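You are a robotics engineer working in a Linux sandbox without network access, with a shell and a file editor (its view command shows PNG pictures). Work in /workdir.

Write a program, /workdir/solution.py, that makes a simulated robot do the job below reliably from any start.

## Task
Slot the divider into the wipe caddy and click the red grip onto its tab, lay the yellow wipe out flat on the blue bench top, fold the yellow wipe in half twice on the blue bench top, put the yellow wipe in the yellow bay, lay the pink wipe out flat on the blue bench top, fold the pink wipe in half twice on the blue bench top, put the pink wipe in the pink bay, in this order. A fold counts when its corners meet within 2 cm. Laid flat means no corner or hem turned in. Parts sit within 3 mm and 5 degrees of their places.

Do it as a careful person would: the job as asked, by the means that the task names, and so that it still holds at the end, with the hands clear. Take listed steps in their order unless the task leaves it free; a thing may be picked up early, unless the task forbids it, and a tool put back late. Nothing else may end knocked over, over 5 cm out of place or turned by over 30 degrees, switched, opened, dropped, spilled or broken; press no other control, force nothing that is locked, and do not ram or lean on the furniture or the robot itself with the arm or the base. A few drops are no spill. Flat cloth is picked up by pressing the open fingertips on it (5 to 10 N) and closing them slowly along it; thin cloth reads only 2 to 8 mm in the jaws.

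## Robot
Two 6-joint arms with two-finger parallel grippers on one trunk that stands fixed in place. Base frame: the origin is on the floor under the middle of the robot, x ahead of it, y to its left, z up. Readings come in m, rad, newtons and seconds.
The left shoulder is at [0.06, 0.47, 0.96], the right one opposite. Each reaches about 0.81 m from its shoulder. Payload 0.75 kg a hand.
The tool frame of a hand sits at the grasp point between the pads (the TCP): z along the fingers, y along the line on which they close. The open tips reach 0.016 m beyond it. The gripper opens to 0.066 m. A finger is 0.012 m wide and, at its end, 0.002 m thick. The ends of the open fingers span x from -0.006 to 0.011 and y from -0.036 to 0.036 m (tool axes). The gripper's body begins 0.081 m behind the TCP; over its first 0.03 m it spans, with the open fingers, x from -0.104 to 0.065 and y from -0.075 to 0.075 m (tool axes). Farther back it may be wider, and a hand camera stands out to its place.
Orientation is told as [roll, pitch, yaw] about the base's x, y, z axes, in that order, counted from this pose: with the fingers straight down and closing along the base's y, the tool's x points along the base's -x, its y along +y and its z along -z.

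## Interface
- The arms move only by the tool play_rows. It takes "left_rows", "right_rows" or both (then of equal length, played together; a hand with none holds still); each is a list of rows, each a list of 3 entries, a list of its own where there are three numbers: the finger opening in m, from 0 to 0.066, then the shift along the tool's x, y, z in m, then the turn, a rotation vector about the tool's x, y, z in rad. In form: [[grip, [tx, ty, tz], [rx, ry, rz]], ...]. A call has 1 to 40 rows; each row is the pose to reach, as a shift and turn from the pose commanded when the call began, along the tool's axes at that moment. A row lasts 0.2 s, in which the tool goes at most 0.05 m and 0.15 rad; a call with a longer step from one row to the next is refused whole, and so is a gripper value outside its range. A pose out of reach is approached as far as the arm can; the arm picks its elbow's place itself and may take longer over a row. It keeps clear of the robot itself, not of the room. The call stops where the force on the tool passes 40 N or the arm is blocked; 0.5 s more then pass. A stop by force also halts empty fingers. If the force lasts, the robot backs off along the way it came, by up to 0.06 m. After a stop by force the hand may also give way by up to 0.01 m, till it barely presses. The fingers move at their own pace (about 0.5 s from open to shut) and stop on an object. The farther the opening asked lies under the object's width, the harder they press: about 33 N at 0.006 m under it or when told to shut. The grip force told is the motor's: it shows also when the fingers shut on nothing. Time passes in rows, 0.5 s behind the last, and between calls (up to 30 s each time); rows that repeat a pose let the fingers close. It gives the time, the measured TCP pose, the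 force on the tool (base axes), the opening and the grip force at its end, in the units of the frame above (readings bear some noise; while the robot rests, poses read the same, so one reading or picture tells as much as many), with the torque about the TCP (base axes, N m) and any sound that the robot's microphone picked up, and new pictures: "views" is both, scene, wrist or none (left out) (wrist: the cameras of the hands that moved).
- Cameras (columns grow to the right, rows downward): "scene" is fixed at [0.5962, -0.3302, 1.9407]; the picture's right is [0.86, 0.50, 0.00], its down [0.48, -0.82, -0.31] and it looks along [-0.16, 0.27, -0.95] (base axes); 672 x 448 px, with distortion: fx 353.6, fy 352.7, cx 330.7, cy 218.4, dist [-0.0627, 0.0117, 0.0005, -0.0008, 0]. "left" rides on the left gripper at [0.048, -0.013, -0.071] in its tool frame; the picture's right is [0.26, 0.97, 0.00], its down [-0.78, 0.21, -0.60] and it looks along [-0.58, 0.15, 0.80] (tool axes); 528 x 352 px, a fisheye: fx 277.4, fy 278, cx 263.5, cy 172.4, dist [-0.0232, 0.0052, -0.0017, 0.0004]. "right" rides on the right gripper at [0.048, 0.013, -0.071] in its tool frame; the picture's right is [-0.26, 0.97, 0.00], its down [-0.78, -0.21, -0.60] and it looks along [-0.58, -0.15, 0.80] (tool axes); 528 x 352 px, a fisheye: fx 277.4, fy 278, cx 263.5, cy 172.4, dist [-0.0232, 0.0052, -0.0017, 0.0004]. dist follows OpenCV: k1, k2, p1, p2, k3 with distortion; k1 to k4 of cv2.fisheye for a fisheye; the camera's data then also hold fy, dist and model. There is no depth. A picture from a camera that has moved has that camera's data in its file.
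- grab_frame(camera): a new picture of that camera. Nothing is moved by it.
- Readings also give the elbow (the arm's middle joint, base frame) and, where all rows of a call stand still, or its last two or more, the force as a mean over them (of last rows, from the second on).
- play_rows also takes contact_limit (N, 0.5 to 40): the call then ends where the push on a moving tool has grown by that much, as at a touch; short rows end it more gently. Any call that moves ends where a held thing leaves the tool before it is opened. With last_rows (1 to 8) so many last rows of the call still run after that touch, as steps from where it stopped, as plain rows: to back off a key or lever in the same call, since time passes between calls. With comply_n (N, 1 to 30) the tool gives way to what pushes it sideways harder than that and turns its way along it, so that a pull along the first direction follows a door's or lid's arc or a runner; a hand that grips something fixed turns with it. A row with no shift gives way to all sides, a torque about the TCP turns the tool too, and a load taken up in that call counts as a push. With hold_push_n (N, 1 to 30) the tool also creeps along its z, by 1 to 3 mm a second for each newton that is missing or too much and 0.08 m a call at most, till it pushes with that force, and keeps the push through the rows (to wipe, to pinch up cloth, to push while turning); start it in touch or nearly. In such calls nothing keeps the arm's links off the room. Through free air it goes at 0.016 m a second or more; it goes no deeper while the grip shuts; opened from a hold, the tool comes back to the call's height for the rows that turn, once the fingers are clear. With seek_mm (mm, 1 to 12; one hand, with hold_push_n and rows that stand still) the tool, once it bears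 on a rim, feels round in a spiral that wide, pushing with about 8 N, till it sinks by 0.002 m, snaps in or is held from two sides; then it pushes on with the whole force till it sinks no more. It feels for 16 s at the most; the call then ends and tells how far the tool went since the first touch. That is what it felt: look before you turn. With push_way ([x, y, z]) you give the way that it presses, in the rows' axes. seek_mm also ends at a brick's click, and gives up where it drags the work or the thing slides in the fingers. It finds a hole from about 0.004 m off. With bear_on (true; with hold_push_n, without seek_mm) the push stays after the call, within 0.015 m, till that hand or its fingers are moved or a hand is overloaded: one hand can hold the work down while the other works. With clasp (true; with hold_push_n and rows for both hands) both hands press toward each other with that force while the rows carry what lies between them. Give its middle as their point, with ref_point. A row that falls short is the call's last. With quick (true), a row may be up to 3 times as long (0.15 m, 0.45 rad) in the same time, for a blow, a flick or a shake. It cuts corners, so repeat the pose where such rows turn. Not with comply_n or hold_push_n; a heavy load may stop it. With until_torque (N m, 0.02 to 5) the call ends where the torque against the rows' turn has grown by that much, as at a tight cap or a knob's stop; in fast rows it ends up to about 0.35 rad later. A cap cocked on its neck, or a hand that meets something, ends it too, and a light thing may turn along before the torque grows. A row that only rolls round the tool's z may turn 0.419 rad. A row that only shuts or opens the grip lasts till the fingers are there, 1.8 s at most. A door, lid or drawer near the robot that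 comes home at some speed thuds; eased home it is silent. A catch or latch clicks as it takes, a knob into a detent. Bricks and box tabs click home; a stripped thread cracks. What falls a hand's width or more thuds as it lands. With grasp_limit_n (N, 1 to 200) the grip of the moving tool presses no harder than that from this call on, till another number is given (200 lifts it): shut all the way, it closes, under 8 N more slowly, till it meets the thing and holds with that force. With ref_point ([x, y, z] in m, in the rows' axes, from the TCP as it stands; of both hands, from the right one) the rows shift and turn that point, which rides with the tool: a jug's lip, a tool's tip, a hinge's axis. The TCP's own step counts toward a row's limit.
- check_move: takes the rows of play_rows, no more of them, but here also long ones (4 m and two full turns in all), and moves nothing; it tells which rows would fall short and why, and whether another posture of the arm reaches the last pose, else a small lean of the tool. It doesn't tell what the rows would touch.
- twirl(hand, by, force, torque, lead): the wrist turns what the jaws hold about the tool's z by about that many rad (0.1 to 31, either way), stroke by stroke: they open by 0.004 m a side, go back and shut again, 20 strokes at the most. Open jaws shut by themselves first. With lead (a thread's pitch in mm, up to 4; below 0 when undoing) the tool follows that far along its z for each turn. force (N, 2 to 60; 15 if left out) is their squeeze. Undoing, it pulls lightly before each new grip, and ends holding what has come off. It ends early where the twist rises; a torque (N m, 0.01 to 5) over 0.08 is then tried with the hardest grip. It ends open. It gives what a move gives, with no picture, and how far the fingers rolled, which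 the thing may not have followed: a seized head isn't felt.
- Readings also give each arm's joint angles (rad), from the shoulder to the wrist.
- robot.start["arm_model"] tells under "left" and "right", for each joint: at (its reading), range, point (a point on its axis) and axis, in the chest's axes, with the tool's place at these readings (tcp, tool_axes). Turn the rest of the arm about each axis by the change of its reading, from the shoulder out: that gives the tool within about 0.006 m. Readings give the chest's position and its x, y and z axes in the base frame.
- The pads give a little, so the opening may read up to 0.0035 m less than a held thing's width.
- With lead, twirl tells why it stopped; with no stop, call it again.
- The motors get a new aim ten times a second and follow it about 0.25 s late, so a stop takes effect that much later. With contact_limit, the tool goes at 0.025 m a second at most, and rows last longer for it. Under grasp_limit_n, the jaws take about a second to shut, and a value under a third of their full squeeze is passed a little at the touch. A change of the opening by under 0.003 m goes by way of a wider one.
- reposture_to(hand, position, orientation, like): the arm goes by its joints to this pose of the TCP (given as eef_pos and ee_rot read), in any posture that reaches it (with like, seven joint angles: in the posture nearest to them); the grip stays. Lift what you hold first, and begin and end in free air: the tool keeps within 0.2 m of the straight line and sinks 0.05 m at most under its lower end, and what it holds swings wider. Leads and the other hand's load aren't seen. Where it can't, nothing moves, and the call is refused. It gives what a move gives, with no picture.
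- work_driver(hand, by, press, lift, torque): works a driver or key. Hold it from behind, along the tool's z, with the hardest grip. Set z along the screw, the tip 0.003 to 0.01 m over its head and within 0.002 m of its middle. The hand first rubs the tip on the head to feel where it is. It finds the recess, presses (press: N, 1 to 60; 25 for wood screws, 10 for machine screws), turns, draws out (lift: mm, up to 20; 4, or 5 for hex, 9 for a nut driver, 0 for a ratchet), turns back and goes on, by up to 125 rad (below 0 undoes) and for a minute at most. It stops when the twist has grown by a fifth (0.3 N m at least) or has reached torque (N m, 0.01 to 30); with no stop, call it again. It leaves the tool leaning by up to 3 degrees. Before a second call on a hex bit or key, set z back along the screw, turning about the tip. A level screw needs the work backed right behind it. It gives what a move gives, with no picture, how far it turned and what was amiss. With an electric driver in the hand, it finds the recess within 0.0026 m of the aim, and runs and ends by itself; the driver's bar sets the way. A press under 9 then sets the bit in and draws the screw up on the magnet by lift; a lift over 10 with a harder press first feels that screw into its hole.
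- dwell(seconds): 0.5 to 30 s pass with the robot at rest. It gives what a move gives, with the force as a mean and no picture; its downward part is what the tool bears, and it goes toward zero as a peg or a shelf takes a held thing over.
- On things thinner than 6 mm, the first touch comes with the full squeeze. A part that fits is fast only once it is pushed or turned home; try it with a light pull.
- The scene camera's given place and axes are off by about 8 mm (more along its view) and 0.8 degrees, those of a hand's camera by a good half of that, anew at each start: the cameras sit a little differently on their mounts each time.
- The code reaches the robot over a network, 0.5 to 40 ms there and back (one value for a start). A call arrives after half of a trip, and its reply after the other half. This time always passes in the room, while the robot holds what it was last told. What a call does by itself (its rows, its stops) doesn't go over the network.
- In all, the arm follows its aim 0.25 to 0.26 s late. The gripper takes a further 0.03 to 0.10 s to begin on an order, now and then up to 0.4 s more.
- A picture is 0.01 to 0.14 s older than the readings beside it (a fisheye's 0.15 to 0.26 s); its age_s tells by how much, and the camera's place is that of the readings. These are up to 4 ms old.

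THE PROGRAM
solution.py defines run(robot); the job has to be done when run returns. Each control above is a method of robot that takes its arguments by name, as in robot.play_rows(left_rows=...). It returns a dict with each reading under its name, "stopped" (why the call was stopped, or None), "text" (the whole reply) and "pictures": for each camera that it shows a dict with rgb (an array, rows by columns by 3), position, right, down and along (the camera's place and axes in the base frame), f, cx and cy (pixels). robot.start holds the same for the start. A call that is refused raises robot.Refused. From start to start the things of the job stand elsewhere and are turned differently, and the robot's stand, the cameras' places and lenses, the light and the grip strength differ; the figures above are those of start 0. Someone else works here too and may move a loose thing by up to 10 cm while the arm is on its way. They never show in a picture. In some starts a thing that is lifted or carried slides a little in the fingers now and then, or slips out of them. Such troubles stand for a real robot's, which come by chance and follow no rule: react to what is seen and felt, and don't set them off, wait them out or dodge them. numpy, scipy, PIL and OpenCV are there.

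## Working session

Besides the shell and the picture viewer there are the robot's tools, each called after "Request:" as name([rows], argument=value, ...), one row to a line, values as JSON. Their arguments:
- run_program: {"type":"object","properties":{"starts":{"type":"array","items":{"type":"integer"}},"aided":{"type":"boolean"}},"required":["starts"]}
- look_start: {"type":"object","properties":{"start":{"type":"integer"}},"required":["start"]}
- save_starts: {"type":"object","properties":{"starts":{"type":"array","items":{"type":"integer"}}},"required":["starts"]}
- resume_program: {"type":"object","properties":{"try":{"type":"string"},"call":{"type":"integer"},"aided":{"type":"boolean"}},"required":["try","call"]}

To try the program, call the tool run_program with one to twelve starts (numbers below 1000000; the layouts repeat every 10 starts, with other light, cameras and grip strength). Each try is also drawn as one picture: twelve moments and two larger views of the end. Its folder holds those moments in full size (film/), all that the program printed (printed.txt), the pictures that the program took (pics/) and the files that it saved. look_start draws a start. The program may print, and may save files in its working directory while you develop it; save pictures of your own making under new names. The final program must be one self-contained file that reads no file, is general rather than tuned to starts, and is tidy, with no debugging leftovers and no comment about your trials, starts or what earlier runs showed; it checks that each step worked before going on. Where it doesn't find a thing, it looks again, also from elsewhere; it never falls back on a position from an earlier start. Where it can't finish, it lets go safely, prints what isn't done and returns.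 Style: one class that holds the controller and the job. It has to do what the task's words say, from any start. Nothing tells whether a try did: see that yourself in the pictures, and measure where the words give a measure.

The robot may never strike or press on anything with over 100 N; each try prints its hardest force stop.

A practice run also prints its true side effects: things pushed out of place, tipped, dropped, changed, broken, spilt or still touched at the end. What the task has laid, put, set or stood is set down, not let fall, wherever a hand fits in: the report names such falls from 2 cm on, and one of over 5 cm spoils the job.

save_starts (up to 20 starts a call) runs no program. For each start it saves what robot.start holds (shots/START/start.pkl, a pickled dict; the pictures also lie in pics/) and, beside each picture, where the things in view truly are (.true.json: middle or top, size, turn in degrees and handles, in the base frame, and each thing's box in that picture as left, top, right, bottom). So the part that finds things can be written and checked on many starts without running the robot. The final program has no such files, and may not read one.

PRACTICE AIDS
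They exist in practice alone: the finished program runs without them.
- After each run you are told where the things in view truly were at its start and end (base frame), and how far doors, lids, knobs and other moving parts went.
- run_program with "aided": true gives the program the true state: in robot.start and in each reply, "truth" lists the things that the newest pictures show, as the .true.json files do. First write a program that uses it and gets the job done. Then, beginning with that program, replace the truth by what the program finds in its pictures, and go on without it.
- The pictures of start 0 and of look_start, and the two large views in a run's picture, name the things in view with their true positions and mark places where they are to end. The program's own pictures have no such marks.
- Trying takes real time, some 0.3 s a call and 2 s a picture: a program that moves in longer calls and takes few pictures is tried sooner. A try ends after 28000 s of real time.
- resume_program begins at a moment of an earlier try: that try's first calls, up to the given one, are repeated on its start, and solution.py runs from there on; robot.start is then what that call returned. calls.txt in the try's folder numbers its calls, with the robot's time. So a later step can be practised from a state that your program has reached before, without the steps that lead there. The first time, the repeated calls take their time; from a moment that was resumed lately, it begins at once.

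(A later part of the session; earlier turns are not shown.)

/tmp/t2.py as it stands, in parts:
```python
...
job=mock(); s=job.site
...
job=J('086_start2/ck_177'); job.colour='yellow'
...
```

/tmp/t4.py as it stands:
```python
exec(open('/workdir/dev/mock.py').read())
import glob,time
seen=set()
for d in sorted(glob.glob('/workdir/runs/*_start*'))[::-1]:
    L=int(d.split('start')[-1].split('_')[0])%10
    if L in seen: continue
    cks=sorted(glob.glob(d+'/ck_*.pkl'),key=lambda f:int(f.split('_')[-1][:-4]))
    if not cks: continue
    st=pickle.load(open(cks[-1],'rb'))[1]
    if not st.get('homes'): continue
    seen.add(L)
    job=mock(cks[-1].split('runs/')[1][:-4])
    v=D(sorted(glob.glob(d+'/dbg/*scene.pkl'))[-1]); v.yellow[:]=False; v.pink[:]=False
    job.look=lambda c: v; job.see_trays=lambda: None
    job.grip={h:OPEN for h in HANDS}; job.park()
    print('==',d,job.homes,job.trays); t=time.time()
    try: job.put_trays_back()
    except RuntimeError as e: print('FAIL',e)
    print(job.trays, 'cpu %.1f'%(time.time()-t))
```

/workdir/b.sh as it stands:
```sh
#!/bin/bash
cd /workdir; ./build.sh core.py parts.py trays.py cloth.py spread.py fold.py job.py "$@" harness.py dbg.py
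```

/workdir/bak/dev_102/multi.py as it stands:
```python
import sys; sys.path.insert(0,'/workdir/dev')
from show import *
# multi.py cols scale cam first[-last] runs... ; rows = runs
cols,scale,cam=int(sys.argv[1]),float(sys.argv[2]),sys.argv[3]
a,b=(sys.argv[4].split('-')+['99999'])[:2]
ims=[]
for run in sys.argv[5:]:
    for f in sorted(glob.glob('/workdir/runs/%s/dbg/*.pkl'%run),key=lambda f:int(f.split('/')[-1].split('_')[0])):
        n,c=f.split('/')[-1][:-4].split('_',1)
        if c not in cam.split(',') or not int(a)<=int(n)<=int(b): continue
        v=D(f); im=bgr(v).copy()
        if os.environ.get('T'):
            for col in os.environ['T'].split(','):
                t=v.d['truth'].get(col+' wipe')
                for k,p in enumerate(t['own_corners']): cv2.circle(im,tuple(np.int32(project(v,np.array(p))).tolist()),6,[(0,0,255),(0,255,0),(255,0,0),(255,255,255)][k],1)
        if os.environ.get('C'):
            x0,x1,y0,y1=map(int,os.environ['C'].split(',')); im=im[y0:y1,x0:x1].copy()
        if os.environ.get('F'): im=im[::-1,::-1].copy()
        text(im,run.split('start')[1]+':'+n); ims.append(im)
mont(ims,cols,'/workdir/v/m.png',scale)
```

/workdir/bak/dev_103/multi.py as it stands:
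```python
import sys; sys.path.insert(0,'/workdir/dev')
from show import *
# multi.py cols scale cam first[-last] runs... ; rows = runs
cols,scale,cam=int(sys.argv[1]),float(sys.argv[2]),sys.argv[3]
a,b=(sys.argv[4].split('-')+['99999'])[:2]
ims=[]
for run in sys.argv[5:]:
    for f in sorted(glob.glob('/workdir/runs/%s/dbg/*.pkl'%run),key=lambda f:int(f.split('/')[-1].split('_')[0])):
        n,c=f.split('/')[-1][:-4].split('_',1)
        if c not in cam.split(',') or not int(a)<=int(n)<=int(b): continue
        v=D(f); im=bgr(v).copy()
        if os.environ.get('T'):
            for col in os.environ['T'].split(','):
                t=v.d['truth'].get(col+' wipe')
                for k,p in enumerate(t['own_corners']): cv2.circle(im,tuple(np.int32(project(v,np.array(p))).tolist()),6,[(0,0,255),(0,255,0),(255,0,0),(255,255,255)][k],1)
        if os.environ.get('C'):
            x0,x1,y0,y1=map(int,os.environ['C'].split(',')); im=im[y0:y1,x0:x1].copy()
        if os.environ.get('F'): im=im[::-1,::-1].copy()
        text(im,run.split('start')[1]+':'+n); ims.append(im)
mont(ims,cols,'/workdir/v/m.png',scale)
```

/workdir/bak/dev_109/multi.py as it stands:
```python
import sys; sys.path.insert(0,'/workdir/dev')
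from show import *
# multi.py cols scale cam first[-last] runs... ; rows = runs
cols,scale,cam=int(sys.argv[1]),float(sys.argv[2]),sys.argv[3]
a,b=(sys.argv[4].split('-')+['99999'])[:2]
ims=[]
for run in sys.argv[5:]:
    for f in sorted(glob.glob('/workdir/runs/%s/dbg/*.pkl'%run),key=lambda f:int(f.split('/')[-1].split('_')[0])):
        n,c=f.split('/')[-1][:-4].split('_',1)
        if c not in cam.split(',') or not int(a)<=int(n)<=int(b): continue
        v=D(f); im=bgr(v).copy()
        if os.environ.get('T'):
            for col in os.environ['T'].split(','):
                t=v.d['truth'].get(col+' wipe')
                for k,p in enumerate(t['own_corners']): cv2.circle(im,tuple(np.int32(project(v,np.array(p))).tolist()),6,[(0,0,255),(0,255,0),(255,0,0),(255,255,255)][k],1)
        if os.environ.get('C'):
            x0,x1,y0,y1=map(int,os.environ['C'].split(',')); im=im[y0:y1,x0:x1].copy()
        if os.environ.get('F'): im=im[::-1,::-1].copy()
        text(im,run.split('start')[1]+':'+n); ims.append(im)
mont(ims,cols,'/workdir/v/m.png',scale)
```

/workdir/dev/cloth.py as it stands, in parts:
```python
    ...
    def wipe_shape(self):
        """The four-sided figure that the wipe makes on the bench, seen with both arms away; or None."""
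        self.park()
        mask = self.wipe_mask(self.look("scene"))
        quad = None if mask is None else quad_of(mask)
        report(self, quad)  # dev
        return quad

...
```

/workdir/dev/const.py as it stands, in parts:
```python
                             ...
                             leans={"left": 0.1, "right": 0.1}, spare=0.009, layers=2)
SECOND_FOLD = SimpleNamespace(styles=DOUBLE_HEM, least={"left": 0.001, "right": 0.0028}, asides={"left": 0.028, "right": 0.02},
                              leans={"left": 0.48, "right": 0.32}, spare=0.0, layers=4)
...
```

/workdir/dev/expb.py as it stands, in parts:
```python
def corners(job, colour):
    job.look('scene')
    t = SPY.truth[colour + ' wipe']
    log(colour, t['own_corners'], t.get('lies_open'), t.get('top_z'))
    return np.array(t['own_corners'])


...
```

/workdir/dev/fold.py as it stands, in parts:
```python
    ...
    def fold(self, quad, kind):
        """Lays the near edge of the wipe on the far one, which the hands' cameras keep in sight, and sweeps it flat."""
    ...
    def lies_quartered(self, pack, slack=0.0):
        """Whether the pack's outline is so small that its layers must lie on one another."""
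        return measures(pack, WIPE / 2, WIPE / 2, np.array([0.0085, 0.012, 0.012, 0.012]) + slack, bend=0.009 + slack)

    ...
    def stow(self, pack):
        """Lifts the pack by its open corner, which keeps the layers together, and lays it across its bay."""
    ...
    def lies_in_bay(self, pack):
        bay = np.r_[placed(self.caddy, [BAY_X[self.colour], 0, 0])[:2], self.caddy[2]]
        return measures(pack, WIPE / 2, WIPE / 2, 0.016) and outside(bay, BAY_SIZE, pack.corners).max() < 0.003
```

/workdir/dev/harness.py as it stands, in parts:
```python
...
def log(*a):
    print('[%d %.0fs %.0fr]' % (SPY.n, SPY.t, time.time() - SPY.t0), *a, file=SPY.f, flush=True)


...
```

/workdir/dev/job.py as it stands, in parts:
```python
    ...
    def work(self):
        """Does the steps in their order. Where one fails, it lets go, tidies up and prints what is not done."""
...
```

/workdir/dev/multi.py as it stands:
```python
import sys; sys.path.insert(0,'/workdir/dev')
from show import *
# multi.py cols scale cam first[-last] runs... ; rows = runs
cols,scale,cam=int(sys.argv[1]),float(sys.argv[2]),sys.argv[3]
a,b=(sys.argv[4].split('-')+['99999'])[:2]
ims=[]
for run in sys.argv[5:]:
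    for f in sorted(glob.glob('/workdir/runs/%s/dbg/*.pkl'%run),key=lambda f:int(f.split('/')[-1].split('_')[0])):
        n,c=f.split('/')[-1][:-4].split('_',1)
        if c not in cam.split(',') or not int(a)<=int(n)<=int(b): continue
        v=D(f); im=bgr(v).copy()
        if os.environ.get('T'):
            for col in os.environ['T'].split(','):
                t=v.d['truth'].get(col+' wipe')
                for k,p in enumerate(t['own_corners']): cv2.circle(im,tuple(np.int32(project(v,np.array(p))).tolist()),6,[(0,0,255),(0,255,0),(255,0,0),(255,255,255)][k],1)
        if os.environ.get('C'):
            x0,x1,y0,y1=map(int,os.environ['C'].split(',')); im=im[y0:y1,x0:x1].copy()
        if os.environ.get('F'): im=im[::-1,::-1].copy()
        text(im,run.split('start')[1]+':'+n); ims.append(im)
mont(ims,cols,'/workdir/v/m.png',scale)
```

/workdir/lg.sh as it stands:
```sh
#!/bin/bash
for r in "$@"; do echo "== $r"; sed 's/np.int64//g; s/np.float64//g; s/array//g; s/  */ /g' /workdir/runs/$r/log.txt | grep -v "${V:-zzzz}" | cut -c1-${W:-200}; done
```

```bash
cd /workdir && V='xxxx' W=230 ./lg.sh 110 | tail -40
```

```text
== 110sed: can't read /workdir/runs/110/log.txt: No such file or directory
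```

```bash
cd /workdir && cat lg.sh sm.sh; V='xxxx' W=230 ./lg.sh 110_start1 | tail -40; F=1 T=yellow python3 dev/multi.py 4 0.7 right,left 0-40 110_start1
```

```text
#!/bin/bash
for r in "$@"; do echo "== $r"; sed 's/np.int64//g; s/np.float64//g; s/array//g; s/  */ /g' /workdir/runs/$r/log.txt | grep -v "${V:-zzzz}" | cut -c1-${W:-200}; done
#!/bin/bash
for r in "$@"; do echo "== $r"; sed 's/np.int64//g; s/np.float64//g; s/array//g; s/  */ /g' /workdir/runs/$r/log.txt | grep "${G:-STATE\|QUAD\|SMOOTH\|RELAY\|SCRATCH\|TROUBLE\|NOT DONE\|fold\|stow\|home\|Error}" | grep -v "STEP.*lay_out" | sed 's/^\[\([0-9]*\) \([0-9]*s\) [0-9]*r\]/[\1 \2]/; s/, /,/g' | awk '/QUAD/{sub(/^\[[0-9]* [0-9]*s\] QUAD/,""); gsub(/\047/,""); printf " |%s", $0; next} {printf "\n%s", $0}' | sed 's/STATE //; s/ xy [0-9][0-9][0-9] 3d [0-9]*//' | cut -c1-${W:-260}; echo; done
== 110_start1
[0 249s 0r] resumed ['/workdir/runs/066_start1/ck_133.pkl'] ((9.999999999998899e-05), '/workdir/runs/066_start1/ck_133.pkl')
[134 249s 1r] STATE yellow [[589, -53, 9], [301, -68, 5], [300, -68, 1], [593, -50, 4]] open 0.51 top 11 sides [7, 288, 4, 294] xy 294 3d 294
[134 249s 1r] QUAD ([[302, -71], [596, -59], [584, 86], [297, 74]], 'sides', [295, 145, 287, 145], 'gaps', [4, 8, 3, 2], 'bends', [2, 1, 2, 1])
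[138 257s 16r] corner 1 6 truth (2, [4, -147, 1])
[139 257s 18r] corner 2 0 truth (2, [0, 2, 1])
[140 259s 25r] down {'left': ([2.8, -2.3, 2.4], (0.48)), 'right': ([3.0, 2.0, 3.9], (0.32))}
[143 264s 61r] pinched [0.0035, 0.0028]
[146 266s 78r] corner 10 1 truth (3, [-2, -142, 4])
[146 266s 78r] corner 8 0 truth (3, [-3, 5, 4])
[146 266s 78r] at [[196, -11, -104], [0, -11, 29], [-3, -11, 7], [200, -8, -109]] [[198, -110, -104], [2, -110, 29], [-1, -110, 7], [202, -107, -109]] 0.0028 0.0035
[149 268s 97r] corner -1 None truth (3, [-1, -142, 4])
[149 268s 97r] corner -1 1 truth (3, [-2, 6, 4])
[149 268s 97r] at [[92, -16, -64], [-2, -10, 29], [-6, -10, 7], [96, -13, -69]] [[93, -118, -64], [-1, -112, 29], [-5, -112, 7], [97, -115, -69]] 0.0028 0.0035
[152 270s 109r] corner 0 None truth (3, [-1, -142, 4])
[152 270s 109r] corner 0 0 truth (3, [-2, 6, 4])
[152 270s 109r] at [[58, -15, -37], [-2, -8, 28], [-5, -8, 7], [62, -12, -42]] [[59, -118, -37], [-1, -111, 28], [-4, -111, 7], [63, -115, -42]] 0.0028 0.0035
[152 270s 109r] lower left 0.14900000000000002
[152 270s 109r] lower right 0.15300000000000002
[155 272s 122r] corner 0 None truth (3, [-1, -142, 4])
[155 272s 122r] corner 0 None truth (3, [-2, 6, 4])
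[155 272s 122r] at [[36, -15, -11], [-2, -8, 28], [-5, -9, 7], [40, -13, -18]] [[41, -117, -11], [3, -110, 28], [0, -111, 7], [45, -115, -18]] 0.0028 0.0035
[163 285s 175r] STATE yellow [[509, -60, 4], [525, -53, 2], [510, -57, 10], [513, -58, 2]] open 0.26 top 22 sides [5, 18, 17, 9] xy 17 3d 18
[163 285s 175r] QUAD ([[372, -64], [528, -63], [513, 83], [372, 81]], 'sides', [156, 147, 141, 146], 'gaps', [3, 10, 3, 1], 'bends', [1, 2, 1, 1])
[163 285s 175r] CHECKPOINT shape
[163 285s 175r] FalseTraceback (most recent call last):
  File "/workdir/dev/multi.py", line 20, in <module>
    mont(ims,cols,'/workdir/v/m.png',scale)
    ~~~~^^^^^^^^^^^^^^^^^^^^^^^^^^^^^^^^^^^
  File "/workdir/mont.py", line 5, in mont
    h=max(i.shape[0] for i in ims); w=max(i.shape[1] for i in ims)
ValueError: max() iterable argument is empty
```

```bash
cd /workdir && G='STATE\|QUAD\|pinched' W=250 ./sm.sh 109_start1 108_start1; ls runs/110_start1/pics | head -30; cat dev/multi.py; grep -n "def measures" -A16 dev/shape.py
```

```text
== 109_start1

[134 249s] yellow [[589,-53,9],[301,-68,5],[300,-68,1],[593,-50,4]] open 0.51 top 11 sides [7,288,4,294] | ([[302,-71],[596,-59],[584,86],[297,74]],sides,[295,145,287,145],gaps,[4,8,3,2],bends,[2,1,2,1])
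[143 263s] pinched [0.0046,0.0056]
[175 287s] yellow [[500,-73,5],[504,-71,13],[492,-72,16],[503,-71,1]] open 0.25 top 23 sides [5,9,12,19] xy 12 3d 19 | ([[359,-72],[508,-76],[506,68],[364,75]],sides,[148,144,142,147],gaps,[4,6,2,3],bends,[1,1,1,1])
[183 302s] yellow [[502,-73,5],[507,-71,13],[495,-73,15],[506,-71,1]] open 0.26 top 23 sides [6,10,12,18] xy 12 3d 18 | ([[362,-74],[510,-75],[507,69],[363,73]],sides,[148,144,143,147],gaps,[3,6,1,3],bends,[1,1,1,1])

== 108_start1

[134 249s] yellow [[589,-53,9],[301,-68,5],[300,-68,1],[593,-50,4]] open 0.51 top 11 sides [7,288,4,294] | ([[302,-71],[596,-59],[584,86],[297,74]],sides,[295,145,287,145],gaps,[4,8,3,2],bends,[2,1,2,1])
[143 263s] pinched [0.0037,0.0038]
[168 281s] yellow [[491,-63,8],[464,-53,35],[458,-51,43],[495,-60,3]] open 0.24 top 43 sides [7,39,10,55] xy 38 3d 55 | ([[359,-69],[499,-65],[493,77],[359,80]],sides,[140,142,134,149],gaps,[5,6,2,3],bends,[1,1,1,1])
[176 296s] yellow [[497,-63,5],[474,-58,28],[457,-54,39],[500,-60,2]] open 0.24 top 39 sides [5,33,21,57] xy 43 3d 57 | ([[363,-72],[502,-64],[494,79],[360,77]],sides,[140,143,134,149],gaps,[6,4,1,2],bends,[1,1,1,1])

163_scene.json
163_scene.png
164_scene.json
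164_scene.png
168_left.json
168_left.png
169_right.json
169_right.png
176_left.json
176_left.png
177_right.json
177_right.png
179_left.json
179_left.png
180_right.json
180_right.png
182_left.json
182_left.png
183_right.json
183_right.png
185_left.json
185_left.png
186_right.json
186_right.png
195_scene.json
195_scene.png
import sys; sys.path.insert(0,'/workdir/dev')
from show import *
# multi.py cols scale cam first[-last] runs... ; rows = runs
cols,scale,cam=int(sys.argv[1]),float(sys.argv[2]),sys.argv[3]
a,b=(sys.argv[4].split('-')+['99999'])[:2]
ims=[]
for run in sys.argv[5:]:
    for f in sorted(glob.glob('/workdir/runs/%s/dbg/*.pkl'%run),key=lambda f:int(f.split('/')[-1].split('_')[0])):
        n,c=f.split('/')[-1][:-4].split('_',1)
        if c not in cam.split(',') or not int(a)<=int(n)<=int(b): continue
        v=D(f); im=bgr(v).copy()
        if os.environ.get('T'):
            for col in os.environ['T'].split(','):
                t=v.d['truth'].get(col+' wipe')
                for k,p in enumerate(t['own_corners']): cv2.circle(im,tuple(np.int32(project(v,np.array(p))).tolist()),6,[(0,0,255),(0,255,0),(255,0,0),(255,255,255)][k],1)
        if os.environ.get('C'):
            x0,x1,y0,y1=map(int,os.environ['C'].split(',')); im=im[y0:y1,x0:x1].copy()
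        if os.environ.get('F'): im=im[::-1,::-1].copy()
        text(im,run.split('start')[1]+':'+n); ims.append(im)
mont(ims,cols,'/workdir/v/m.png',scale)
66:def measures(quad, depth, width, over=0.025, under=0.025, bend=0.02):
67-    """Whether a four-sided figure is the rectangle of this depth and width, with nothing standing out of it."""
68-    excess = np.inf if quad is None else quad.sides - [depth, width] * 2
69-    return np.all((-under < excess) & (excess < over)) and quad.bends.max() < bend
70-
71-
72-def corner_toward(quad, toward):
73-    """That corner of a figure which points most nearly toward a heading, and its own heading."""
74-    return max(zip(quad.corners, quad.outs), key=lambda corner: np.cos(corner[1] - toward))
75-
76-
77-def border_from(view, cloth, start, along, offsets, reach=0.04):
78-    """How far from a point the cloth gives way to the bench along a direction, or None.
79-
80-    It is looked for on lines that lie beside the point by the offsets, counted to the left."""
81-    steps = np.arange(-reach, reach, 0.0005)
82-    pixels = project(view, start + offsets[:, None, None] * np.cross(UP, along) + steps[:, None] * along)
```

```bash
cd /workdir && sed -i 's/^DOUBLE_HEM = .*/DOUBLE_HEM = ((0.044, 0.0, 0.0), (0.052, -0.003, 0.0), (0.055, -0.007, 0.0))/; s/"right": 0.0028}/"right": 0.0026}/' dev/const.py && sed -i 's/np.array(\[0.0085, 0.012, 0.012, 0.012\]) + slack/0.012 + slack/' dev/fold.py && cat > cmd.txt <<'E'
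job.layings = job.smoothings = job.misses = 0
job.obstacles = []
q = job.wipe_shape()
job.fold(q, SECOND_FOLD)
q = job.wipe_shape(); log(job.lies_quartered(q))
for _ in range(3):
    job.stow(q)
    q = job.wipe_shape(); log('in bay', job.lies_in_bay(q))
    if q is None or q.corners[:, 1].mean() < job.wall: break
E
./b.sh
```

```text
(no output)
```

Request:
resume_program(try="066_start1", call=133, aided=true)

```text
start 1: the program ran to its end; ended at 359 s after 61 calls; force stops 0; side effects: wp pink tub was pushed out of place; picture: runs/111_start1/film.png
truly, at the start (base frame, m): divider middle [0.543, -0.45, 0.779], turned 6.0 degrees; red grip middle [0.417, -0.503, 0.751], turned -1.0 degrees; yellow wipe middle [0.339, 0.402, 0.763], its own corners [[0.313, 0.513, 0.745], [0.333, 0.418, 0.745], [0.443, 0.306, 0.77], [0.256, 0.418, 0.745]], 28% lying open; blue bench top top [0.51, 0.05, 0.74], turned -90.0 degrees; yellow bay top [0.355, -0.25, 0.744], turned -90.0 degrees; pink wipe middle [0.567, 0.41, 0.758], its own corners [[0.59, 0.487, 0.741], [0.525, 0.414, 0.741], [0.534, 0.272, 0.744], [0.682, 0.458, 0.741]], 32% lying open; pink bay top [0.555, -0.25, 0.744], turned -90.0 degrees; wipe caddy middle [0.455, -0.25, 0.76], turned -90.0 degrees; white wash tray middle [0.343, 0.409, 0.752], turned -81.0 degrees; black wash tray middle [0.498, 0.059, 0.752], turned -142.0 degrees
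truly, at the end (base frame, m): divider middle [0.543, -0.45, 0.779], turned 6.0 degrees; red grip middle [0.417, -0.503, 0.751], turned -1.0 degrees; yellow wipe middle [0.373, -0.253, 0.749], its own corners [[0.433, -0.331, 0.752], [0.432, -0.33, 0.756], [0.427, -0.33, 0.757], [0.434, -0.333, 0.745]], 26% lying open; blue bench top top [0.51, 0.05, 0.74], turned -90.0 degrees; yellow bay top [0.355, -0.25, 0.744], turned -90.0 degrees; pink wipe middle [0.567, 0.41, 0.758], its own corners [[0.59, 0.487, 0.741], [0.525, 0.414, 0.741], [0.534, 0.272, 0.744], [0.682, 0.458, 0.741]], 32% lying open; pink bay top [0.555, -0.25, 0.744], turned -90.0 degrees; white wash tray middle [0.343, 0.409, 0.752], turned -81.0 degrees; divider rest middle [0.543, -0.45, 0.752], turned 6.0 degrees
```

```bash
cd /workdir && V='corner ' W=230 ./lg.sh 111_start1 | tail -50
```

```text
== 111_start1
[0 249s 0r] resumed ['/workdir/runs/066_start1/ck_133.pkl'] ((9.999999999998899e-05), '/workdir/runs/066_start1/ck_133.pkl')
[134 249s 1r] STATE yellow [[589, -53, 9], [301, -68, 5], [300, -68, 1], [593, -50, 4]] open 0.51 top 11 sides [7, 288, 4, 294] xy 294 3d 294
[134 249s 1r] QUAD ([[302, -71], [596, -59], [584, 86], [297, 74]], 'sides', [295, 145, 287, 145], 'gaps', [4, 8, 3, 2], 'bends', [2, 1, 2, 1])
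[140 259s 20r] down {'left': ([1.8, -2.1, 2.4], (0.48)), 'right': ([3.0, 1.7, 3.8], (0.32))}
[143 263s 47r] pinched [0.0037, 0.0082]
[146 265s 61r] at [[203, 2, -104], [-6, -14, 0], [-2, -16, -8], [208, 4, -109]] [[205, -97, -104], [-4, -113, 0], [0, -115, -8], [210, -95, -109]] 0.008 0.0037
[149 268s 77r] at [[91, -9, -64], [-8, -11, 0], [-4, -14, -7], [96, -7, -69]] [[98, -111, -64], [-1, -113, 0], [3, -116, -7], [103, -109, -69]] 0.008 0.0037
[152 270s 89r] at [[59, -14, -37], [-8, -12, 0], [-4, -15, -7], [64, -12, -42]] [[61, -116, -37], [-6, -114, 0], [-2, -117, -7], [66, -114, -42]] 0.008 0.0037
[152 270s 89r] lower left 0.15175000000000002
[152 270s 89r] lower right 0.15600000000000003
[155 271s 100r] at [[34, -13, -12], [-9, -10, 1], [-5, -13, -7], [39, -11, -18]] [[41, -116, -12], [-2, -113, 1], [2, -116, -7], [46, -114, -18]] 0.008 0.0038
[163 285s 148r] STATE yellow [[516, -48, 4], [519, -47, 15], [515, -50, 18], [520, -45, 2]] open 0.25 top 22 sides [5, 11, 6, 17] xy 7 3d 17
[163 285s 148r] QUAD ([[379, -58], [526, -50], [516, 92], [375, 92]], 'sides', [147, 143, 142, 150], 'gaps', [4, 8, 2, 3], 'bends', [1, 2, 1, 2])
[163 285s 148r] CHECKPOINT shape
[163 285s 148r] True
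[168 298s 186r] slid {'left': ([ 5.8, 5.4, -3.6])}
[171 306s 202r] STATE yellow [[352, -104, 4], [355, -107, 14], [350, -103, 18], [357, -106, 2]] open 0.26 top 23 sides [6, 11, 8, 18] xy 8 3d 18
[171 306s 202r] QUAD ([[358, -114], [484, -43], [422, 84], [287, 14]], 'sides', [145, 141, 153, 147], 'gaps', [7, 2, 5, 3], 'bends', [2, 1, 1, 2])
[171 306s 202r] CHECKPOINT shape
[171 306s 202r] in bay False
[175 314s 212r] down {'right': ([-0.6, -3.2, 0.6], (0.0))}
[178 324s 260r] pinched [0.0042]
[179 324s 261r] held [[-4, -15, 2], [-3, -11, 13], [-6, -8, 17], [-7, -14, -1]]
[182 331s 304r] hang [[10, -8, 9], [7, -5, 20], [3, -5, 25], [9, -9, 7]]
[184 336s 339r] down [[11, -7, 10], [8, -4, 21], [5, -4, 25], [11, -7, 8]]
[188 348s 372r] STATE yellow [[431, -329, 17], [428, -324, 30], [423, -323, 31], [433, -331, 6]] open 0.26 top 32 sides [11, 14, 5, 28] xy 13 3d 28
[188 348s 372r] QUAD ([[288, -314], [430, -329], [451, -190], [306, -166]], 'sides', [143, 140, 146, 149], 'gaps', [2, 0, 3, 4], 'bends', [1, 1, 1, 1])
[188 348s 372r] CHECKPOINT shape
[194 359s 399r] STATE yellow [[433, -331, 12], [432, -330, 16], [427, -330, 17], [434, -333, 5]] open 0.26 top 22 sides [7, 4, 5, 14] xy 8 3d 14
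[194 359s 399r] QUAD ([[288, -314], [432, -332], [450, -191], [307, -168]], 'sides', [145, 143, 145, 147], 'gaps', [1, 2, 2, 4], 'bends', [2, 1, 2, 1])
[194 359s 399r] CHECKPOINT shape
[194 359s 399r] in bay True
```

```bash
cd /workdir && cat /tmp/t2.py | head -60; grep -n "obstacles" dev/core.py dev/trays.py dev/parts.py
```

```text
exec(open('/workdir/dev/mock.py').read())
job=mock(); s=job.site
def T(n): print('---',n,round(job.robot.t)); job.robot.t=0
q=Q(s+[0.15,0,0],0.29,0.29); print(q.gaps,q.sides,job.lies_square(q),job.lies_flat(q))
job.lay_out(q); T('smooth'); print(job.lies_flat(q)); job.park()
job.lay_out(q); T('relay'); job.park()
job.robot.miss=3
job.fold_over(q); T('fold1'); job.park()
q=Q(s+[0.22,0,0],0.145,0.29,0.05); print(job.lies_halved(q)); job.fold_again(q); T('turn'); job.park()
q=Q([0.457,0.041],0.29,0.145,0.05); print(job.lies_halved(q))
L=iter([0.16,0.158,0.15,None,0.148,0.147]); job.lower_length=lambda *a: next(L)
pk=Q([0.46,0.04],0.147,0.145,0.05); job.wipe_shape=lambda: (job.park(),pk)[1]
job.fold_again(q); T('fold2'); job.park(); print(job.lies_quartered(pk), job.facing)
job.stow(pk); T('turn pack'); job.park()
pk=Q([s[0]+0.1,job.wall+0.135],0.147,0.145,-1.9+np.pi/4)
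bay=Q(placed(job.caddy,[-0.1,0,0]),0.145,0.145); job.wipe_shape=lambda: (job.park(),bay)[1]
job.stow(pk); T('stow'); print(job.lies_in_bay(bay), job.lies_in_bay(None), job.lies_flat(None), job.lies_halved(None), job.lies_quartered(None)); job.park()
job.caddy[1]+=0.05; job.wall+=0.05; job.site[1]+=0.05; job.bench[1]+=0.05
q=Q(job.site+[0.15,0,0],0.29,0.29); job.wipe_shape=lambda: (job.park(),Q(job.site+[0.093,0,0],0.29,0.29))[1]
job.smoothings=1; job.lay_out(q); T('L8 relay'); job.park()
job.origin=job.over(np.array([0.45,-0.4,0.78]),0.3,True); job.return_part(DIVIDER); T('return')
job=J('086_start2/ck_177'); job.colour='yellow'
for f,c,a,b in (('181_left',[0.294,0.249],np.pi,np.pi/2),('182_right',[0.299,-0.041],np.pi,-np.pi/2)):
    job.look=lambda h: D('/workdir/runs/086_start2/dbg/%s.pkl'%f)
    job.sight_corner('left',np.array([*c,0]),way(a),way(b))
job.look=lambda h: D('/workdir/runs/100_start2/dbg/241_right.pkl')
v=job.look(0); C=np.array(v.d['truth']['yellow wipe']['own_corners']); c=C[np.argmin(C[:,2])]; ahead=way(np.radians(4))
print(job.lower_length('right',c+0.072*np.cross(UP,ahead)+0.003*ahead,ahead))
dev/core.py:25:        self.trays, self.homes, self.obstacles = {}, {}, []
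```

```bash
cd /workdir && sed -i 's/^job=mock(); s=job.site/job=mock(); s=job.site; job.obstacles=[]/' /tmp/t2.py && head -20 /tmp/t2.py > /tmp/t2b.py && timeout 500 python3 /tmp/t2b.py 2>&1 | grep -v '^\[' | tail -30; timeout 200 python3 /tmp/t4.py 2>&1 | tail -12; cat > cmd.txt <<'E'
job.cap = 1400
job.force = 1
job.work()
E
```

```text
SMOOTH
stroke left {'left': [-4.7, 3.8, -5.7], 'right': [-3.7, -4.2, -9.2]}
stroke right {'left': [-0.9, 2.4, 0.9], 'right': [-6.2, -9.0, -18.6]}
stroked {'left': ([-2.8, 4.1, -1.6], None), 'right': ([-1.2, -5.6, -5.0], None)}
--- smooth 16
True
edges [(-0.0, np.float64(0.001)), (-1.6, np.float64(0.001)), (1.6, np.float64(0.001)), (3.1, np.float64(0.001))]
down {'right': ([-0.1, -2.5, -7.9], np.float64(0.5)), 'left': ([-5.8, 0.3, -10.5], np.float64(0.06))}
pinched [0.002, 0.002]
span 0.422 reached 0.4267 [0.002, 0.002] yaws [-2.36, 2.34] [[-422, -106, -1060], [-422, -106, -1060], [-422, -106, -1060], [-422, -106, -1060]]
RELAY
lay from 0.35 [[-675, -106, -1060], [-675, -106, -1060], [-675, -106, -1060], [-675, -106, -1060]]
--- relay 50
down {'left': ([-5.4, 3.7, -5.7], np.float64(0.12)), 'right': ([-4.1, -4.9, -9.4], np.float64(0.12))}
pinched [0.0, 0.0]
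down {'left': ([-4.0, 5.0, -5.7], np.float64(0.1)), 'right': ([-1.9, -6.1, -9.4], np.float64(0.1))}
pinched [0.002, 0.002]
at None None 0.002 0.002
at None None 0.002 0.002
at None None 0.002 0.002
Traceback (most recent call last):
  File "/tmp/t2b.py", line 8, in <module>
    job.fold_over(q); T('fold1'); job.park()
    ~~~~~~~~~~~~~^^^
  File "<string>", line 1863, in fold_over
  File "<string>", line 1845, in fold
  File "<string>", line 1807, in lower_length
AttributeError: 'NoneType' object has no attribute 'yellow'
rim 0.002 [-1.3 -1.2 -2.7]
{'white': array([0.3993, 0.4802, 1.3614]), 'black': array([ 0.4729,  0.0995, -0.1745])} cpu 0.1
== /workdir/runs/086_start8 {'black': array([0.6334, 0.4297, 1.4661])} {'white': array([ 0.3933,  0.5466, -1.5708]), 'black': array([0.6344, 0.4583, 1.4661])}
tray black [0.6344 0.4583 1.4661] [0.6334 0.4297 1.4661] left 0.0
rim 0.002 [-4.4 -1.2 -6.2]
rim 0.002 [-4.5 -0.9 -6.2]
{'white': array([ 0.3933,  0.5466, -1.5708]), 'black': array([0.6334, 0.4297, 1.4661])} cpu 0.1
== /workdir/runs/050_start6 {'black': array([ 0.5823,  0.3055, -1.5708])} {'white': array([ 0.3489,  0.4268, -1.5359]), 'black': array([ 0.5814,  0.3524, -1.5708])}
tray black [ 0.5814  0.3524 -1.5708] [ 0.5823  0.3055 -1.5708] left 0.0
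rim 0.002 [-4.2 -1.3 -6.7]
rim 0.002 [ 0.5 -1.4 -2.6]
{'white': array([ 0.3489,  0.4268, -1.5359]), 'black': array([ 0.5823,  0.3055, -1.5708])} cpu 0.1
```

Request:
run_program(starts=[10,14,18,19], aided=true)

```text
start 10: the program ran to its end; ended at 1422 s after 763 calls; force stops 1, the hardest at 48 N; side effects: none; picture: runs/112_start10/film.png
truly, at the start (base frame, m): divider middle [0.617, -0.428, 0.779], turned -16.0 degrees; red grip middle [0.433, -0.501, 0.751], turned -13.0 degrees; yellow wipe middle [0.337, 0.4, 0.765], its own corners [[0.321, 0.513, 0.741], [0.325, 0.408, 0.745], [0.435, 0.328, 0.754], [0.25, 0.416, 0.775]], 28% lying open; blue bench top top [0.51, 0.05, 0.74], turned -90.0 degrees; yellow bay top [0.355, -0.25, 0.744], turned -90.0 degrees; pink wipe middle [0.569, 0.405, 0.762], its own corners [[0.605, 0.476, 0.745], [0.536, 0.43, 0.745], [0.515, 0.291, 0.777], [0.682, 0.417, 0.745]], 27% lying open; pink bay top [0.555, -0.25, 0.744], turned -90.0 degrees; white wash tray middle [0.346, 0.354, 0.752], turned -92.0 degrees; black wash tray middle [0.596, 0.422, 0.752], turned -85.0 degrees; divider rest middle [0.617, -0.428, 0.752], turned -16.0 degrees
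truly, at the end (base frame, m): divider middle [0.466, -0.251, 0.777], turned 90.0 degrees; red grip middle [0.467, -0.251, 0.807], turned 90.0 degrees; yellow wipe middle [0.378, -0.245, 0.749], its own corners [[0.438, -0.306, 0.77], [0.441, -0.327, 0.746], [0.44, -0.319, 0.746], [0.433, -0.319, 0.756]], 26% lying open; blue bench top top [0.51, 0.05, 0.74], turned -90.0 degrees; yellow bay top [0.365, -0.252, 0.744], turned -90.0 degrees; pink wipe middle [0.583, -0.2, 0.761], its own corners [[0.492, -0.328, 0.75], [0.498, -0.326, 0.756], [0.705, -0.174, 0.743], [0.67, -0.153, 0.756]], 30% lying open; pink bay top [0.565, -0.251, 0.744], turned -90.0 degrees; white wash tray middle [0.345, 0.354, 0.752], turned -88.0 degrees
Not done: folding and stowing the pink wipe (cap).

start 14: the program ran to its end; ended at 987 s after 564 calls; force stops 1, the hardest at 43 N; side effects: none; picture: runs/112_start14/film.png
truly, at the start (base frame, m): divider middle [0.583, -0.476, 0.779], turned 24.0 degrees; red grip middle [0.46, -0.543, 0.751], turned 81.0 degrees; yellow wipe middle [0.291, 0.361, 0.766], its own corners [[0.277, 0.479, 0.746], [0.281, 0.367, 0.745], [0.388, 0.265, 0.748], [0.232, 0.394, 0.745]], 19% lying open; blue bench top top [0.46, 0.0, 0.74], turned -90.0 degrees; yellow bay top [0.305, -0.3, 0.744], turned -90.0 degrees; pink wipe middle [0.518, 0.361, 0.763], its own corners [[0.546, 0.45, 0.747], [0.479, 0.368, 0.745], [0.459, 0.247, 0.767], [0.62, 0.361, 0.752]], 26% lying open; pink bay top [0.505, -0.3, 0.744], turned -90.0 degrees; wipe caddy middle [0.405, -0.3, 0.76], turned -90.0 degrees; white wash tray middle [0.296, 0.408, 0.752], turned -92.0 degrees; black wash tray middle [0.54, 0.304, 0.752], turned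 -78.0 degrees
truly, at the end (base frame, m): divider middle [0.406, -0.3, 0.777], turned 90.0 degrees; red grip middle [0.406, -0.3, 0.807], turned -90.0 degrees; yellow wipe middle [0.304, -0.278, 0.756], its own corners [[0.376, -0.362, 0.757], [0.263, -0.289, 0.745], [0.366, -0.373, 0.764], [0.367, -0.373, 0.762]], 26% lying open; blue bench top top [0.46, 0.0, 0.74], turned -90.0 degrees; yellow bay top [0.306, -0.3, 0.744], turned -90.0 degrees; pink wipe middle [0.526, -0.293, 0.757], its own corners [[0.449, -0.364, 0.757], [0.484, -0.303, 0.745], [0.452, -0.366, 0.748], [0.447, -0.363, 0.755]], 25% lying open; pink bay top [0.506, -0.3, 0.744], turned -90.0 degrees; white wash tray middle [0.313, 0.409, 0.752], turned -94.0 degrees; wipe caddy middle [0.406, -0.3, 0.76], turned -90.0 degrees; divider rest middle [0.582, -0.476, 0.752], turned 24.0 degrees

start 18: the program ran to its end; ended at 1137 s after 582 calls; force stops 0; side effects: none; picture: runs/112_start18/film.png
truly, at the start (base frame, m): divider middle [0.674, -0.324, 0.779], turned -20.0 degrees; red grip middle [0.362, -0.406, 0.751], turned -18.0 degrees; yellow wipe middle [0.387, 0.505, 0.762], its own corners [[0.373, 0.626, 0.745], [0.381, 0.519, 0.745], [0.481, 0.391, 0.743], [0.325, 0.536, 0.745]], 27% lying open; blue bench top top [0.56, 0.15, 0.74], turned -90.0 degrees; yellow bay top [0.405, -0.15, 0.744], turned -90.0 degrees; pink wipe middle [0.625, 0.506, 0.765], its own corners [[0.65, 0.594, 0.741], [0.574, 0.525, 0.746], [0.552, 0.425, 0.745], [0.667, 0.499, 0.745]], 24% lying open; pink bay top [0.605, -0.15, 0.744], turned -90.0 degrees; white wash tray middle [0.4, 0.545, 0.752], turned -90.0 degrees; black wash tray middle [0.637, 0.432, 0.752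], turned -96.0 degrees
truly, at the end (base frame, m): divider middle [0.505, -0.151, 0.777], turned 90.0 degrees; red grip middle [0.504, -0.151, 0.807], turned 90.0 degrees; yellow wipe middle [0.407, -0.152, 0.749], its own corners [[0.487, -0.218, 0.753], [0.471, -0.201, 0.748], [0.484, -0.208, 0.763], [0.468, -0.194, 0.755]], 26% lying open; blue bench top top [0.56, 0.15, 0.74], turned -90.0 degrees; yellow bay top [0.406, -0.15, 0.744], turned -90.0 degrees; pink wipe middle [0.615, -0.182, 0.763], its own corners [[0.542, -0.08, 0.754], [0.659, -0.219, 0.745], [0.69, -0.124, 0.772], [0.544, -0.082, 0.751]], 23% lying open; pink bay top [0.606, -0.15, 0.744], turned -90.0 degrees; white wash tray middle [0.4, 0.545, 0.752], turned -90.0 degrees

start 19: the program ran to its end; ended at 1468 s after 888 calls; force stops 0; side effects: wp yellow on the floor; picture: runs/112_start19/film.png
truly, at the start (base frame, m): divider middle [0.584, -0.412, 0.779], turned 16.0 degrees; red grip middle [0.348, -0.039, 0.751], turned 154.0 degrees; yellow wipe middle [0.336, 0.404, 0.762], its own corners [[0.318, 0.52, 0.745], [0.332, 0.418, 0.745], [0.422, 0.281, 0.741], [0.253, 0.417, 0.742]], 29% lying open; blue bench top top [0.51, 0.05, 0.74], turned -90.0 degrees; yellow bay top [0.355, -0.25, 0.744], turned -90.0 degrees; pink wipe middle [0.567, 0.41, 0.758], its own corners [[0.59, 0.487, 0.741], [0.525, 0.414, 0.741], [0.534, 0.272, 0.744], [0.682, 0.458, 0.741]], 32% lying open; pink bay top [0.555, -0.25, 0.744], turned -90.0 degrees; white wash tray middle [0.353, 0.472, 0.752], turned -75.0 degrees; divider rest middle [0.584, -0.412, 0.752], turned 16.0 degrees; black wash tray middle [0.643, 0.042, 0.752], turned 163.0 degrees
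truly, at the end (base frame, m): divider middle [0.454, -0.25, 0.777], turned 90.0 degrees; red grip middle [0.454, -0.25, 0.807], turned -90.0 degrees; yellow wipe middle [0.184, -0.639, 0.011], its own corners [[0.295, -0.616, 0.007], [0.194, -0.585, 0.001], [0.282, -0.731, 0.001], [0.174, -0.679, 0.021]], 32% lying open; blue bench top top [0.51, 0.05, 0.74], turned -90.0 degrees; yellow bay top [0.355, -0.25, 0.744], turned -90.0 degrees; pink wipe middle [0.567, 0.41, 0.758], its own corners [[0.59, 0.487, 0.741], [0.525, 0.414, 0.741], [0.534, 0.272, 0.744], [0.682, 0.458, 0.741]], 32% lying open; pink bay top [0.555, -0.25, 0.744], turned -90.0 degrees; white wash tray middle [0.353, 0.472, 0.752], turned -75.0 degrees
Not done: folding and stowing the yellow wipe, folding and stowing the pink wipe (cap).
```

```bash
cd /workdir && ls runs | tail -5
```

```text
111_start1
112_start10
112_start14
112_start18
112_start19
```

```bash
cd /workdir && G='STATE\|SMOOTH\|RELAY\|SCRATCH\|TROUBLE\|NOT DONE\|STEP\|FORCED\|Error\|CHECK .*True\|done \|stopped' W=170 ./sm.sh 112_start10 112_start14
```

```text
== 112_start10

[25 57s] CHECKPOINT done calibrating the arms
[47 94s] CHECKPOINT done slotting in the divider
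[70 134s] CHECKPOINT done clicking on the red grip
[87 168s] CHECKPOINT done making room on the bench
[88 168s] yellow [[315,509,1],[325,422,5],[437,344,13],[248,425,36]] open 0.28 top 78 sides [113,88,137,207]
[88 168s] SCRATCH
[169 341s] yellow [[289,-88,14],[279,200,1],[571,193,11],[556,-98,3]] open 0.96 top 15 sides [267,288,292,291]
[169 341s] SMOOTH
[181 363s] yellow [[272,-89,15],[278,202,2],[571,194,11],[556,-98,3]] open 0.96 top 15 sides [284,291,293,292]
[181 363s] CHECK lies_flat True
[181 363s] STEP yellow fold_over
[210 401s] yellow [[481,-69,1],[534,213,7],[521,226,3],[474,-66,2]] open 0.51 top 18 sides [8,287,19,296]
[210 401s] CHECK lies_halved True
[210 401s] STEP yellow fold_again
[220 427s] yellow [[303,-79,1],[587,-67,7],[597,-52,3],[305,-72,2]] open 0.5 top 17 sides [7,284,18,293]
[220 427s] STEP yellow fold_again
[249 464s] yellow [[530,-54,19],[523,-66,3],[535,-48,1],[513,-60,9]] open 0.26 top 30 sides [21,21,22,26] xy 25 3d 26
[249 464s] CHECK lies_quartered True
[249 464s] STEP yellow stow
[257 484s] yellow [[371,-108,20],[358,-109,4],[379,-110,1],[356,-97,9]] open 0.26 top 30 sides [22,21,21,28] xy 26 3d 28
[257 484s] STEP yellow stow
[263 496s] STOP stopped in row 6 (right hand): the held thing left the tool; the commanded pose is now the measured one
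[275 523s] yellow [[424,-299,43],[431,-321,14],[426,-310,5],[422,-315,33]] open 0.25 top 43 sides [19,37,15,29] xy 23 3d 40
[281 535s] yellow [[429,-305,31],[431,-326,7],[430,-317,7],[424,-318,17]] open 0.26 top 31 sides [20,32,9,12] xy 21 3d 32
[281 535s] CHECK lies_in_bay True
[281 535s] CHECKPOINT done folding and stowing the yellow wipe
[282 535s] pink [[605,476,5],[536,430,5],[515,291,37],[682,417,5]] open 0.27 top 58 sides [97,83,144,212]
[282 535s] SCRATCH
[367 715s] pink [[281,-85,14],[559,-88,1],[581,203,3],[296,185,9]] open 0.93 top 20 sides [270,278,292,286]
[367 715s] SMOOTH
[379 736s] pink [[280,-94,12],[560,-88,1],[576,201,4],[286,187,10]] open 0.94 top 18 sides [281,280,289,290]
[379 736s] CHECK lies_flat True
[379 736s] STEP pink fold_over
[408 774s] pink [[492,-88,2],[483,-85,1],[507,206,2],[505,177,3]] open 0.47 top 30 sides [265,10,292,29]
[408 774s] CHECK lies_halved True
[408 774s] STEP pink fold_again
[418 800s] pink [[311,-88,3],[313,-79,1],[598,-53,4],[575,-37,2]] open 0.47 top 31 sides [269,9,286,28]
[418 800s] STEP pink fold_again
[443 837s] TROUBLE the wipe is not in the fingers
[450 857s] pink [[356,-86,1],[317,-72,1],[602,-52,3],[579,-36,2]] open 0.46 top 31 sides [229,41,286,28]
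[467 881s] RELAY
[474 899s] pink [[427,-106,1],[420,-85,1],[392,207,3],[424,171,1]] open 0.54 top 16 sides [277,22,293,48]
[483 913s] STOP stopped in row 3 (right hand): the held thing left the tool; the commanded pose is now the measured one
[501 930s] RELAY
[504 939s] STOP stopped in row 26 (right hand): the force on the tool passed its limit at 48 N (the readings are from after the stop); the commanded pose is now the measu
[504 939s] TROUBLE the move was stopped
[511 958s] pink [[441,229,7],[584,202,2],[569,286,9],[326,259,19]] open 0.39 top 54 sides [119,146,86,245]
[511 958s] SCRATCH
[599 1126s] pink [[280,200,3],[569,202,1],[569,-94,1],[278,-84,1]] open 0.98 top 11 sides [284,289,296,291]
[599 1126s] SMOOTH
[611 1148s] pink [[275,195,1],[565,200,1],[571,-96,1],[279,-96,1]] open 0.98 top 9 sides [291,290,296,292]
[611 1148s] CHECK lies_flat True
[611 1148s] STEP pink fold_over
[640 1185s] pink [[484,190,5],[488,189,1],[493,-107,1],[484,-95,18]] open 0.5 top 18 sides [285,6,296,23]
[640 1185s] CHECK lies_halved True
[640 1185s] STEP pink fold_again
[650 1211s] pink [[597,-61,5],[596,-65,1],[304,-77,1],[315,-68,18]] open 0.5 top 18 sides [282,6,292,22]
[650 1211s] STEP pink fold_again
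[679 1248s] pink [[524,-45,5],[522,-49,1],[477,-30,13],[518,-21,4]] open 0.24 top 39 sides [25,6,50,43] xy 49 3d 50
[679 1248s] CHECK lies_quartered True
[679 1248s] STEP pink stow
[687 1268s] pink [[368,-103,6],[364,-104,1],[353,-57,17],[385,-84,4]] open 0.25 top 32 sides [26,6,51,44] xy 48 3d 51
[687 1268s] STEP pink stow
[704 1307s] pink [[484,-303,22],[494,-316,13],[703,-163,1],[664,-147,11]] open 0.3 top 78 sides [238,19,259,43]
[705 1307s] pink [[484,-303,22],[494,-316,13],[703,-163,1],[664,-147,11]] open 0.3 top 78 sides [238,19,259,43]
[705 1307s] SCRATCH
[749 1410s] TROUBLE the wipe does not hang out
[756 1416s] pink [[492,-328,10],[498,-326,16],[705,-174,3],[670,-153,16]] open 0.3 top 65 sides [250,9,257,43]
[756 1416s] NOT DONE folding and stowing the pink wipe cap
[763 1422s] CHECKPOINT done putting the trays back

== 112_start14

[25 58s] CHECKPOINT done calibrating the arms
[44 88s] STOP stopped in row 3 (right hand): the force on the tool passed its limit at 43 N (the readings are from after the stop); the commanded pose is now the measured
[80 165s] CHECKPOINT done slotting in the divider
[104 209s] CHECKPOINT done clicking on the red grip
[106 212s] CHECKPOINT done making room on the bench
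[107 212s] yellow [[277,479,6],[281,367,5],[388,265,8],[232,394,5]] open 0.19 top 86 sides [96,112,148,202]
[107 212s] SCRATCH
[114 225s] STOP stopped in row 4 (left hand): the held thing left the tool; the commanded pose is now the measured one
[175 331s] yellow [[586,143,1],[304,142,11],[295,-130,17],[548,-148,4]] open 0.92 top 20 sides [293,282,272,254]
[175 331s] SMOOTH
[185 351s] yellow [[584,144,1],[299,145,12],[279,-127,22],[549,-147,4]] open 0.94 top 27 sides [293,285,273,271]
[208 381s] RELAY
[215 399s] yellow [[289,146,14],[565,140,1],[580,-138,1],[299,-124,8]] open 0.98 top 14 sides [270,276,278,281]
[215 399s] SMOOTH
[237 433s] yellow [[286,152,15],[563,144,1],[581,-133,1],[295,-128,10]] open 0.98 top 15 sides [280,277,278,286]
[237 433s] CHECK lies_flat True
[237 433s] STEP yellow fold_over
[266 469s] yellow [[483,160,1],[463,144,1],[498,-133,1],[499,-124,1]] open 0.51 top 14 sides [284,26,279,9]
[266 469s] CHECK lies_halved True
[266 469s] STEP yellow fold_again
[276 496s] yellow [[596,-89,1],[580,-70,1],[304,-97,1],[312,-99,1]] open 0.51 top 13 sides [284,25,277,8]
[276 496s] STEP yellow fold_again
[312 541s] yellow [[535,-91,1],[516,-74,1],[526,-98,14],[529,-98,14]] open 0.27 top 19 sides [16,25,29,3] xy 27 3d 30
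[312 541s] CHECK lies_quartered True
[312 541s] STEP yellow stow
[320 561s] yellow [[360,-170,1],[368,-146,1],[349,-164,16],[351,-166,16]] open 0.27 top 19 sides [18,25,30,3] xy 26 3d 30
[320 561s] STEP yellow stow
[337 602s] yellow [[376,-362,17],[263,-289,5],[366,-373,24],[367,-373,22]] open 0.26 top 55 sides [15,135,134,2]
[338 602s] yellow [[376,-362,17],[263,-289,5],[366,-373,24],[367,-373,22]] open 0.26 top 55 sides [15,135,134,2]
[338 602s] FORCED
[338 602s] CHECKPOINT done folding and stowing the yellow wipe
[339 602s] pink [[546,450,7],[479,368,5],[459,247,27],[620,361,12]] open 0.26 top 63 sides [116,106,125,198]
[339 602s] SCRATCH
[401 723s] pink [[293,-138,13],[301,142,10],[576,77,1],[460,-177,1]] open 0.83 top 18 sides [172,280,283,279]
[410 740s] pink [[293,-114,12],[304,165,10],[579,98,1],[461,-155,1]] open 0.82 top 17 sides [173,279,283,279]
[419 754s] STOP stopped in row 3 (left hand): the held thing left the tool; the commanded pose is now the measured one
[433 772s] RELAY
[440 790s] pink [[573,-153,1],[567,125,1],[290,148,12],[298,-123,11]] open 0.99 top 12 sides [277,278,278,271]
[440 790s] SMOOTH
[462 824s] pink [[574,-145,1],[565,133,1],[285,151,6],[288,-131,17]] open 0.99 top 17 sides [287,278,281,282]
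[462 824s] CHECK lies_flat True
[462 824s] STEP pink fold_over
[491 861s] pink [[476,-145,1],[483,133,1],[491,150,2],[487,-140,1]] open 0.52 top 15 sides [12,278,19,290]
[491 861s] CHECK lies_halved True
[491 861s] STEP pink fold_again
[501 886s] pink [[303,-93,1],[579,-71,1],[597,-77,2],[310,-103,1]] open 0.51 top 14 sides [12,277,19,288]
[501 886s] STEP pink fold_again
[530 921s] pink [[515,-72,19],[504,-69,1],[522,-75,2],[514,-77,19]] open 0.26 top 20 sides [5,21,19,19] xy 19 3d 22
[530 921s] CHECK lies_quartered True
[530 921s] STEP pink stow
[538 941s] pink [[360,-158,20],[358,-148,1],[360,-166,2],[355,-159,19]] open 0.27 top 20 sides [5,22,18,19] xy 18 3d 22
[538 941s] STEP pink stow
[544 952s] STOP stopped in row 5 (right hand): the held thing left the tool; the commanded pose is now the measured one
[556 976s] pink [[451,-361,25],[484,-303,5],[454,-370,10],[449,-362,24]] open 0.24 top 40 sides [2,70,74,17] xy 73 3d 74
[562 987s] pink [[449,-364,17],[484,-303,5],[452,-366,8],[447,-363,15]] open 0.25 top 40 sides [3,71,71,9] xy 71 3d 71
[562 987s] FORCED
[562 987s] CHECKPOINT done folding and stowing the pink wipe
[562 987s] CHECKPOINT done putting the trays back
```

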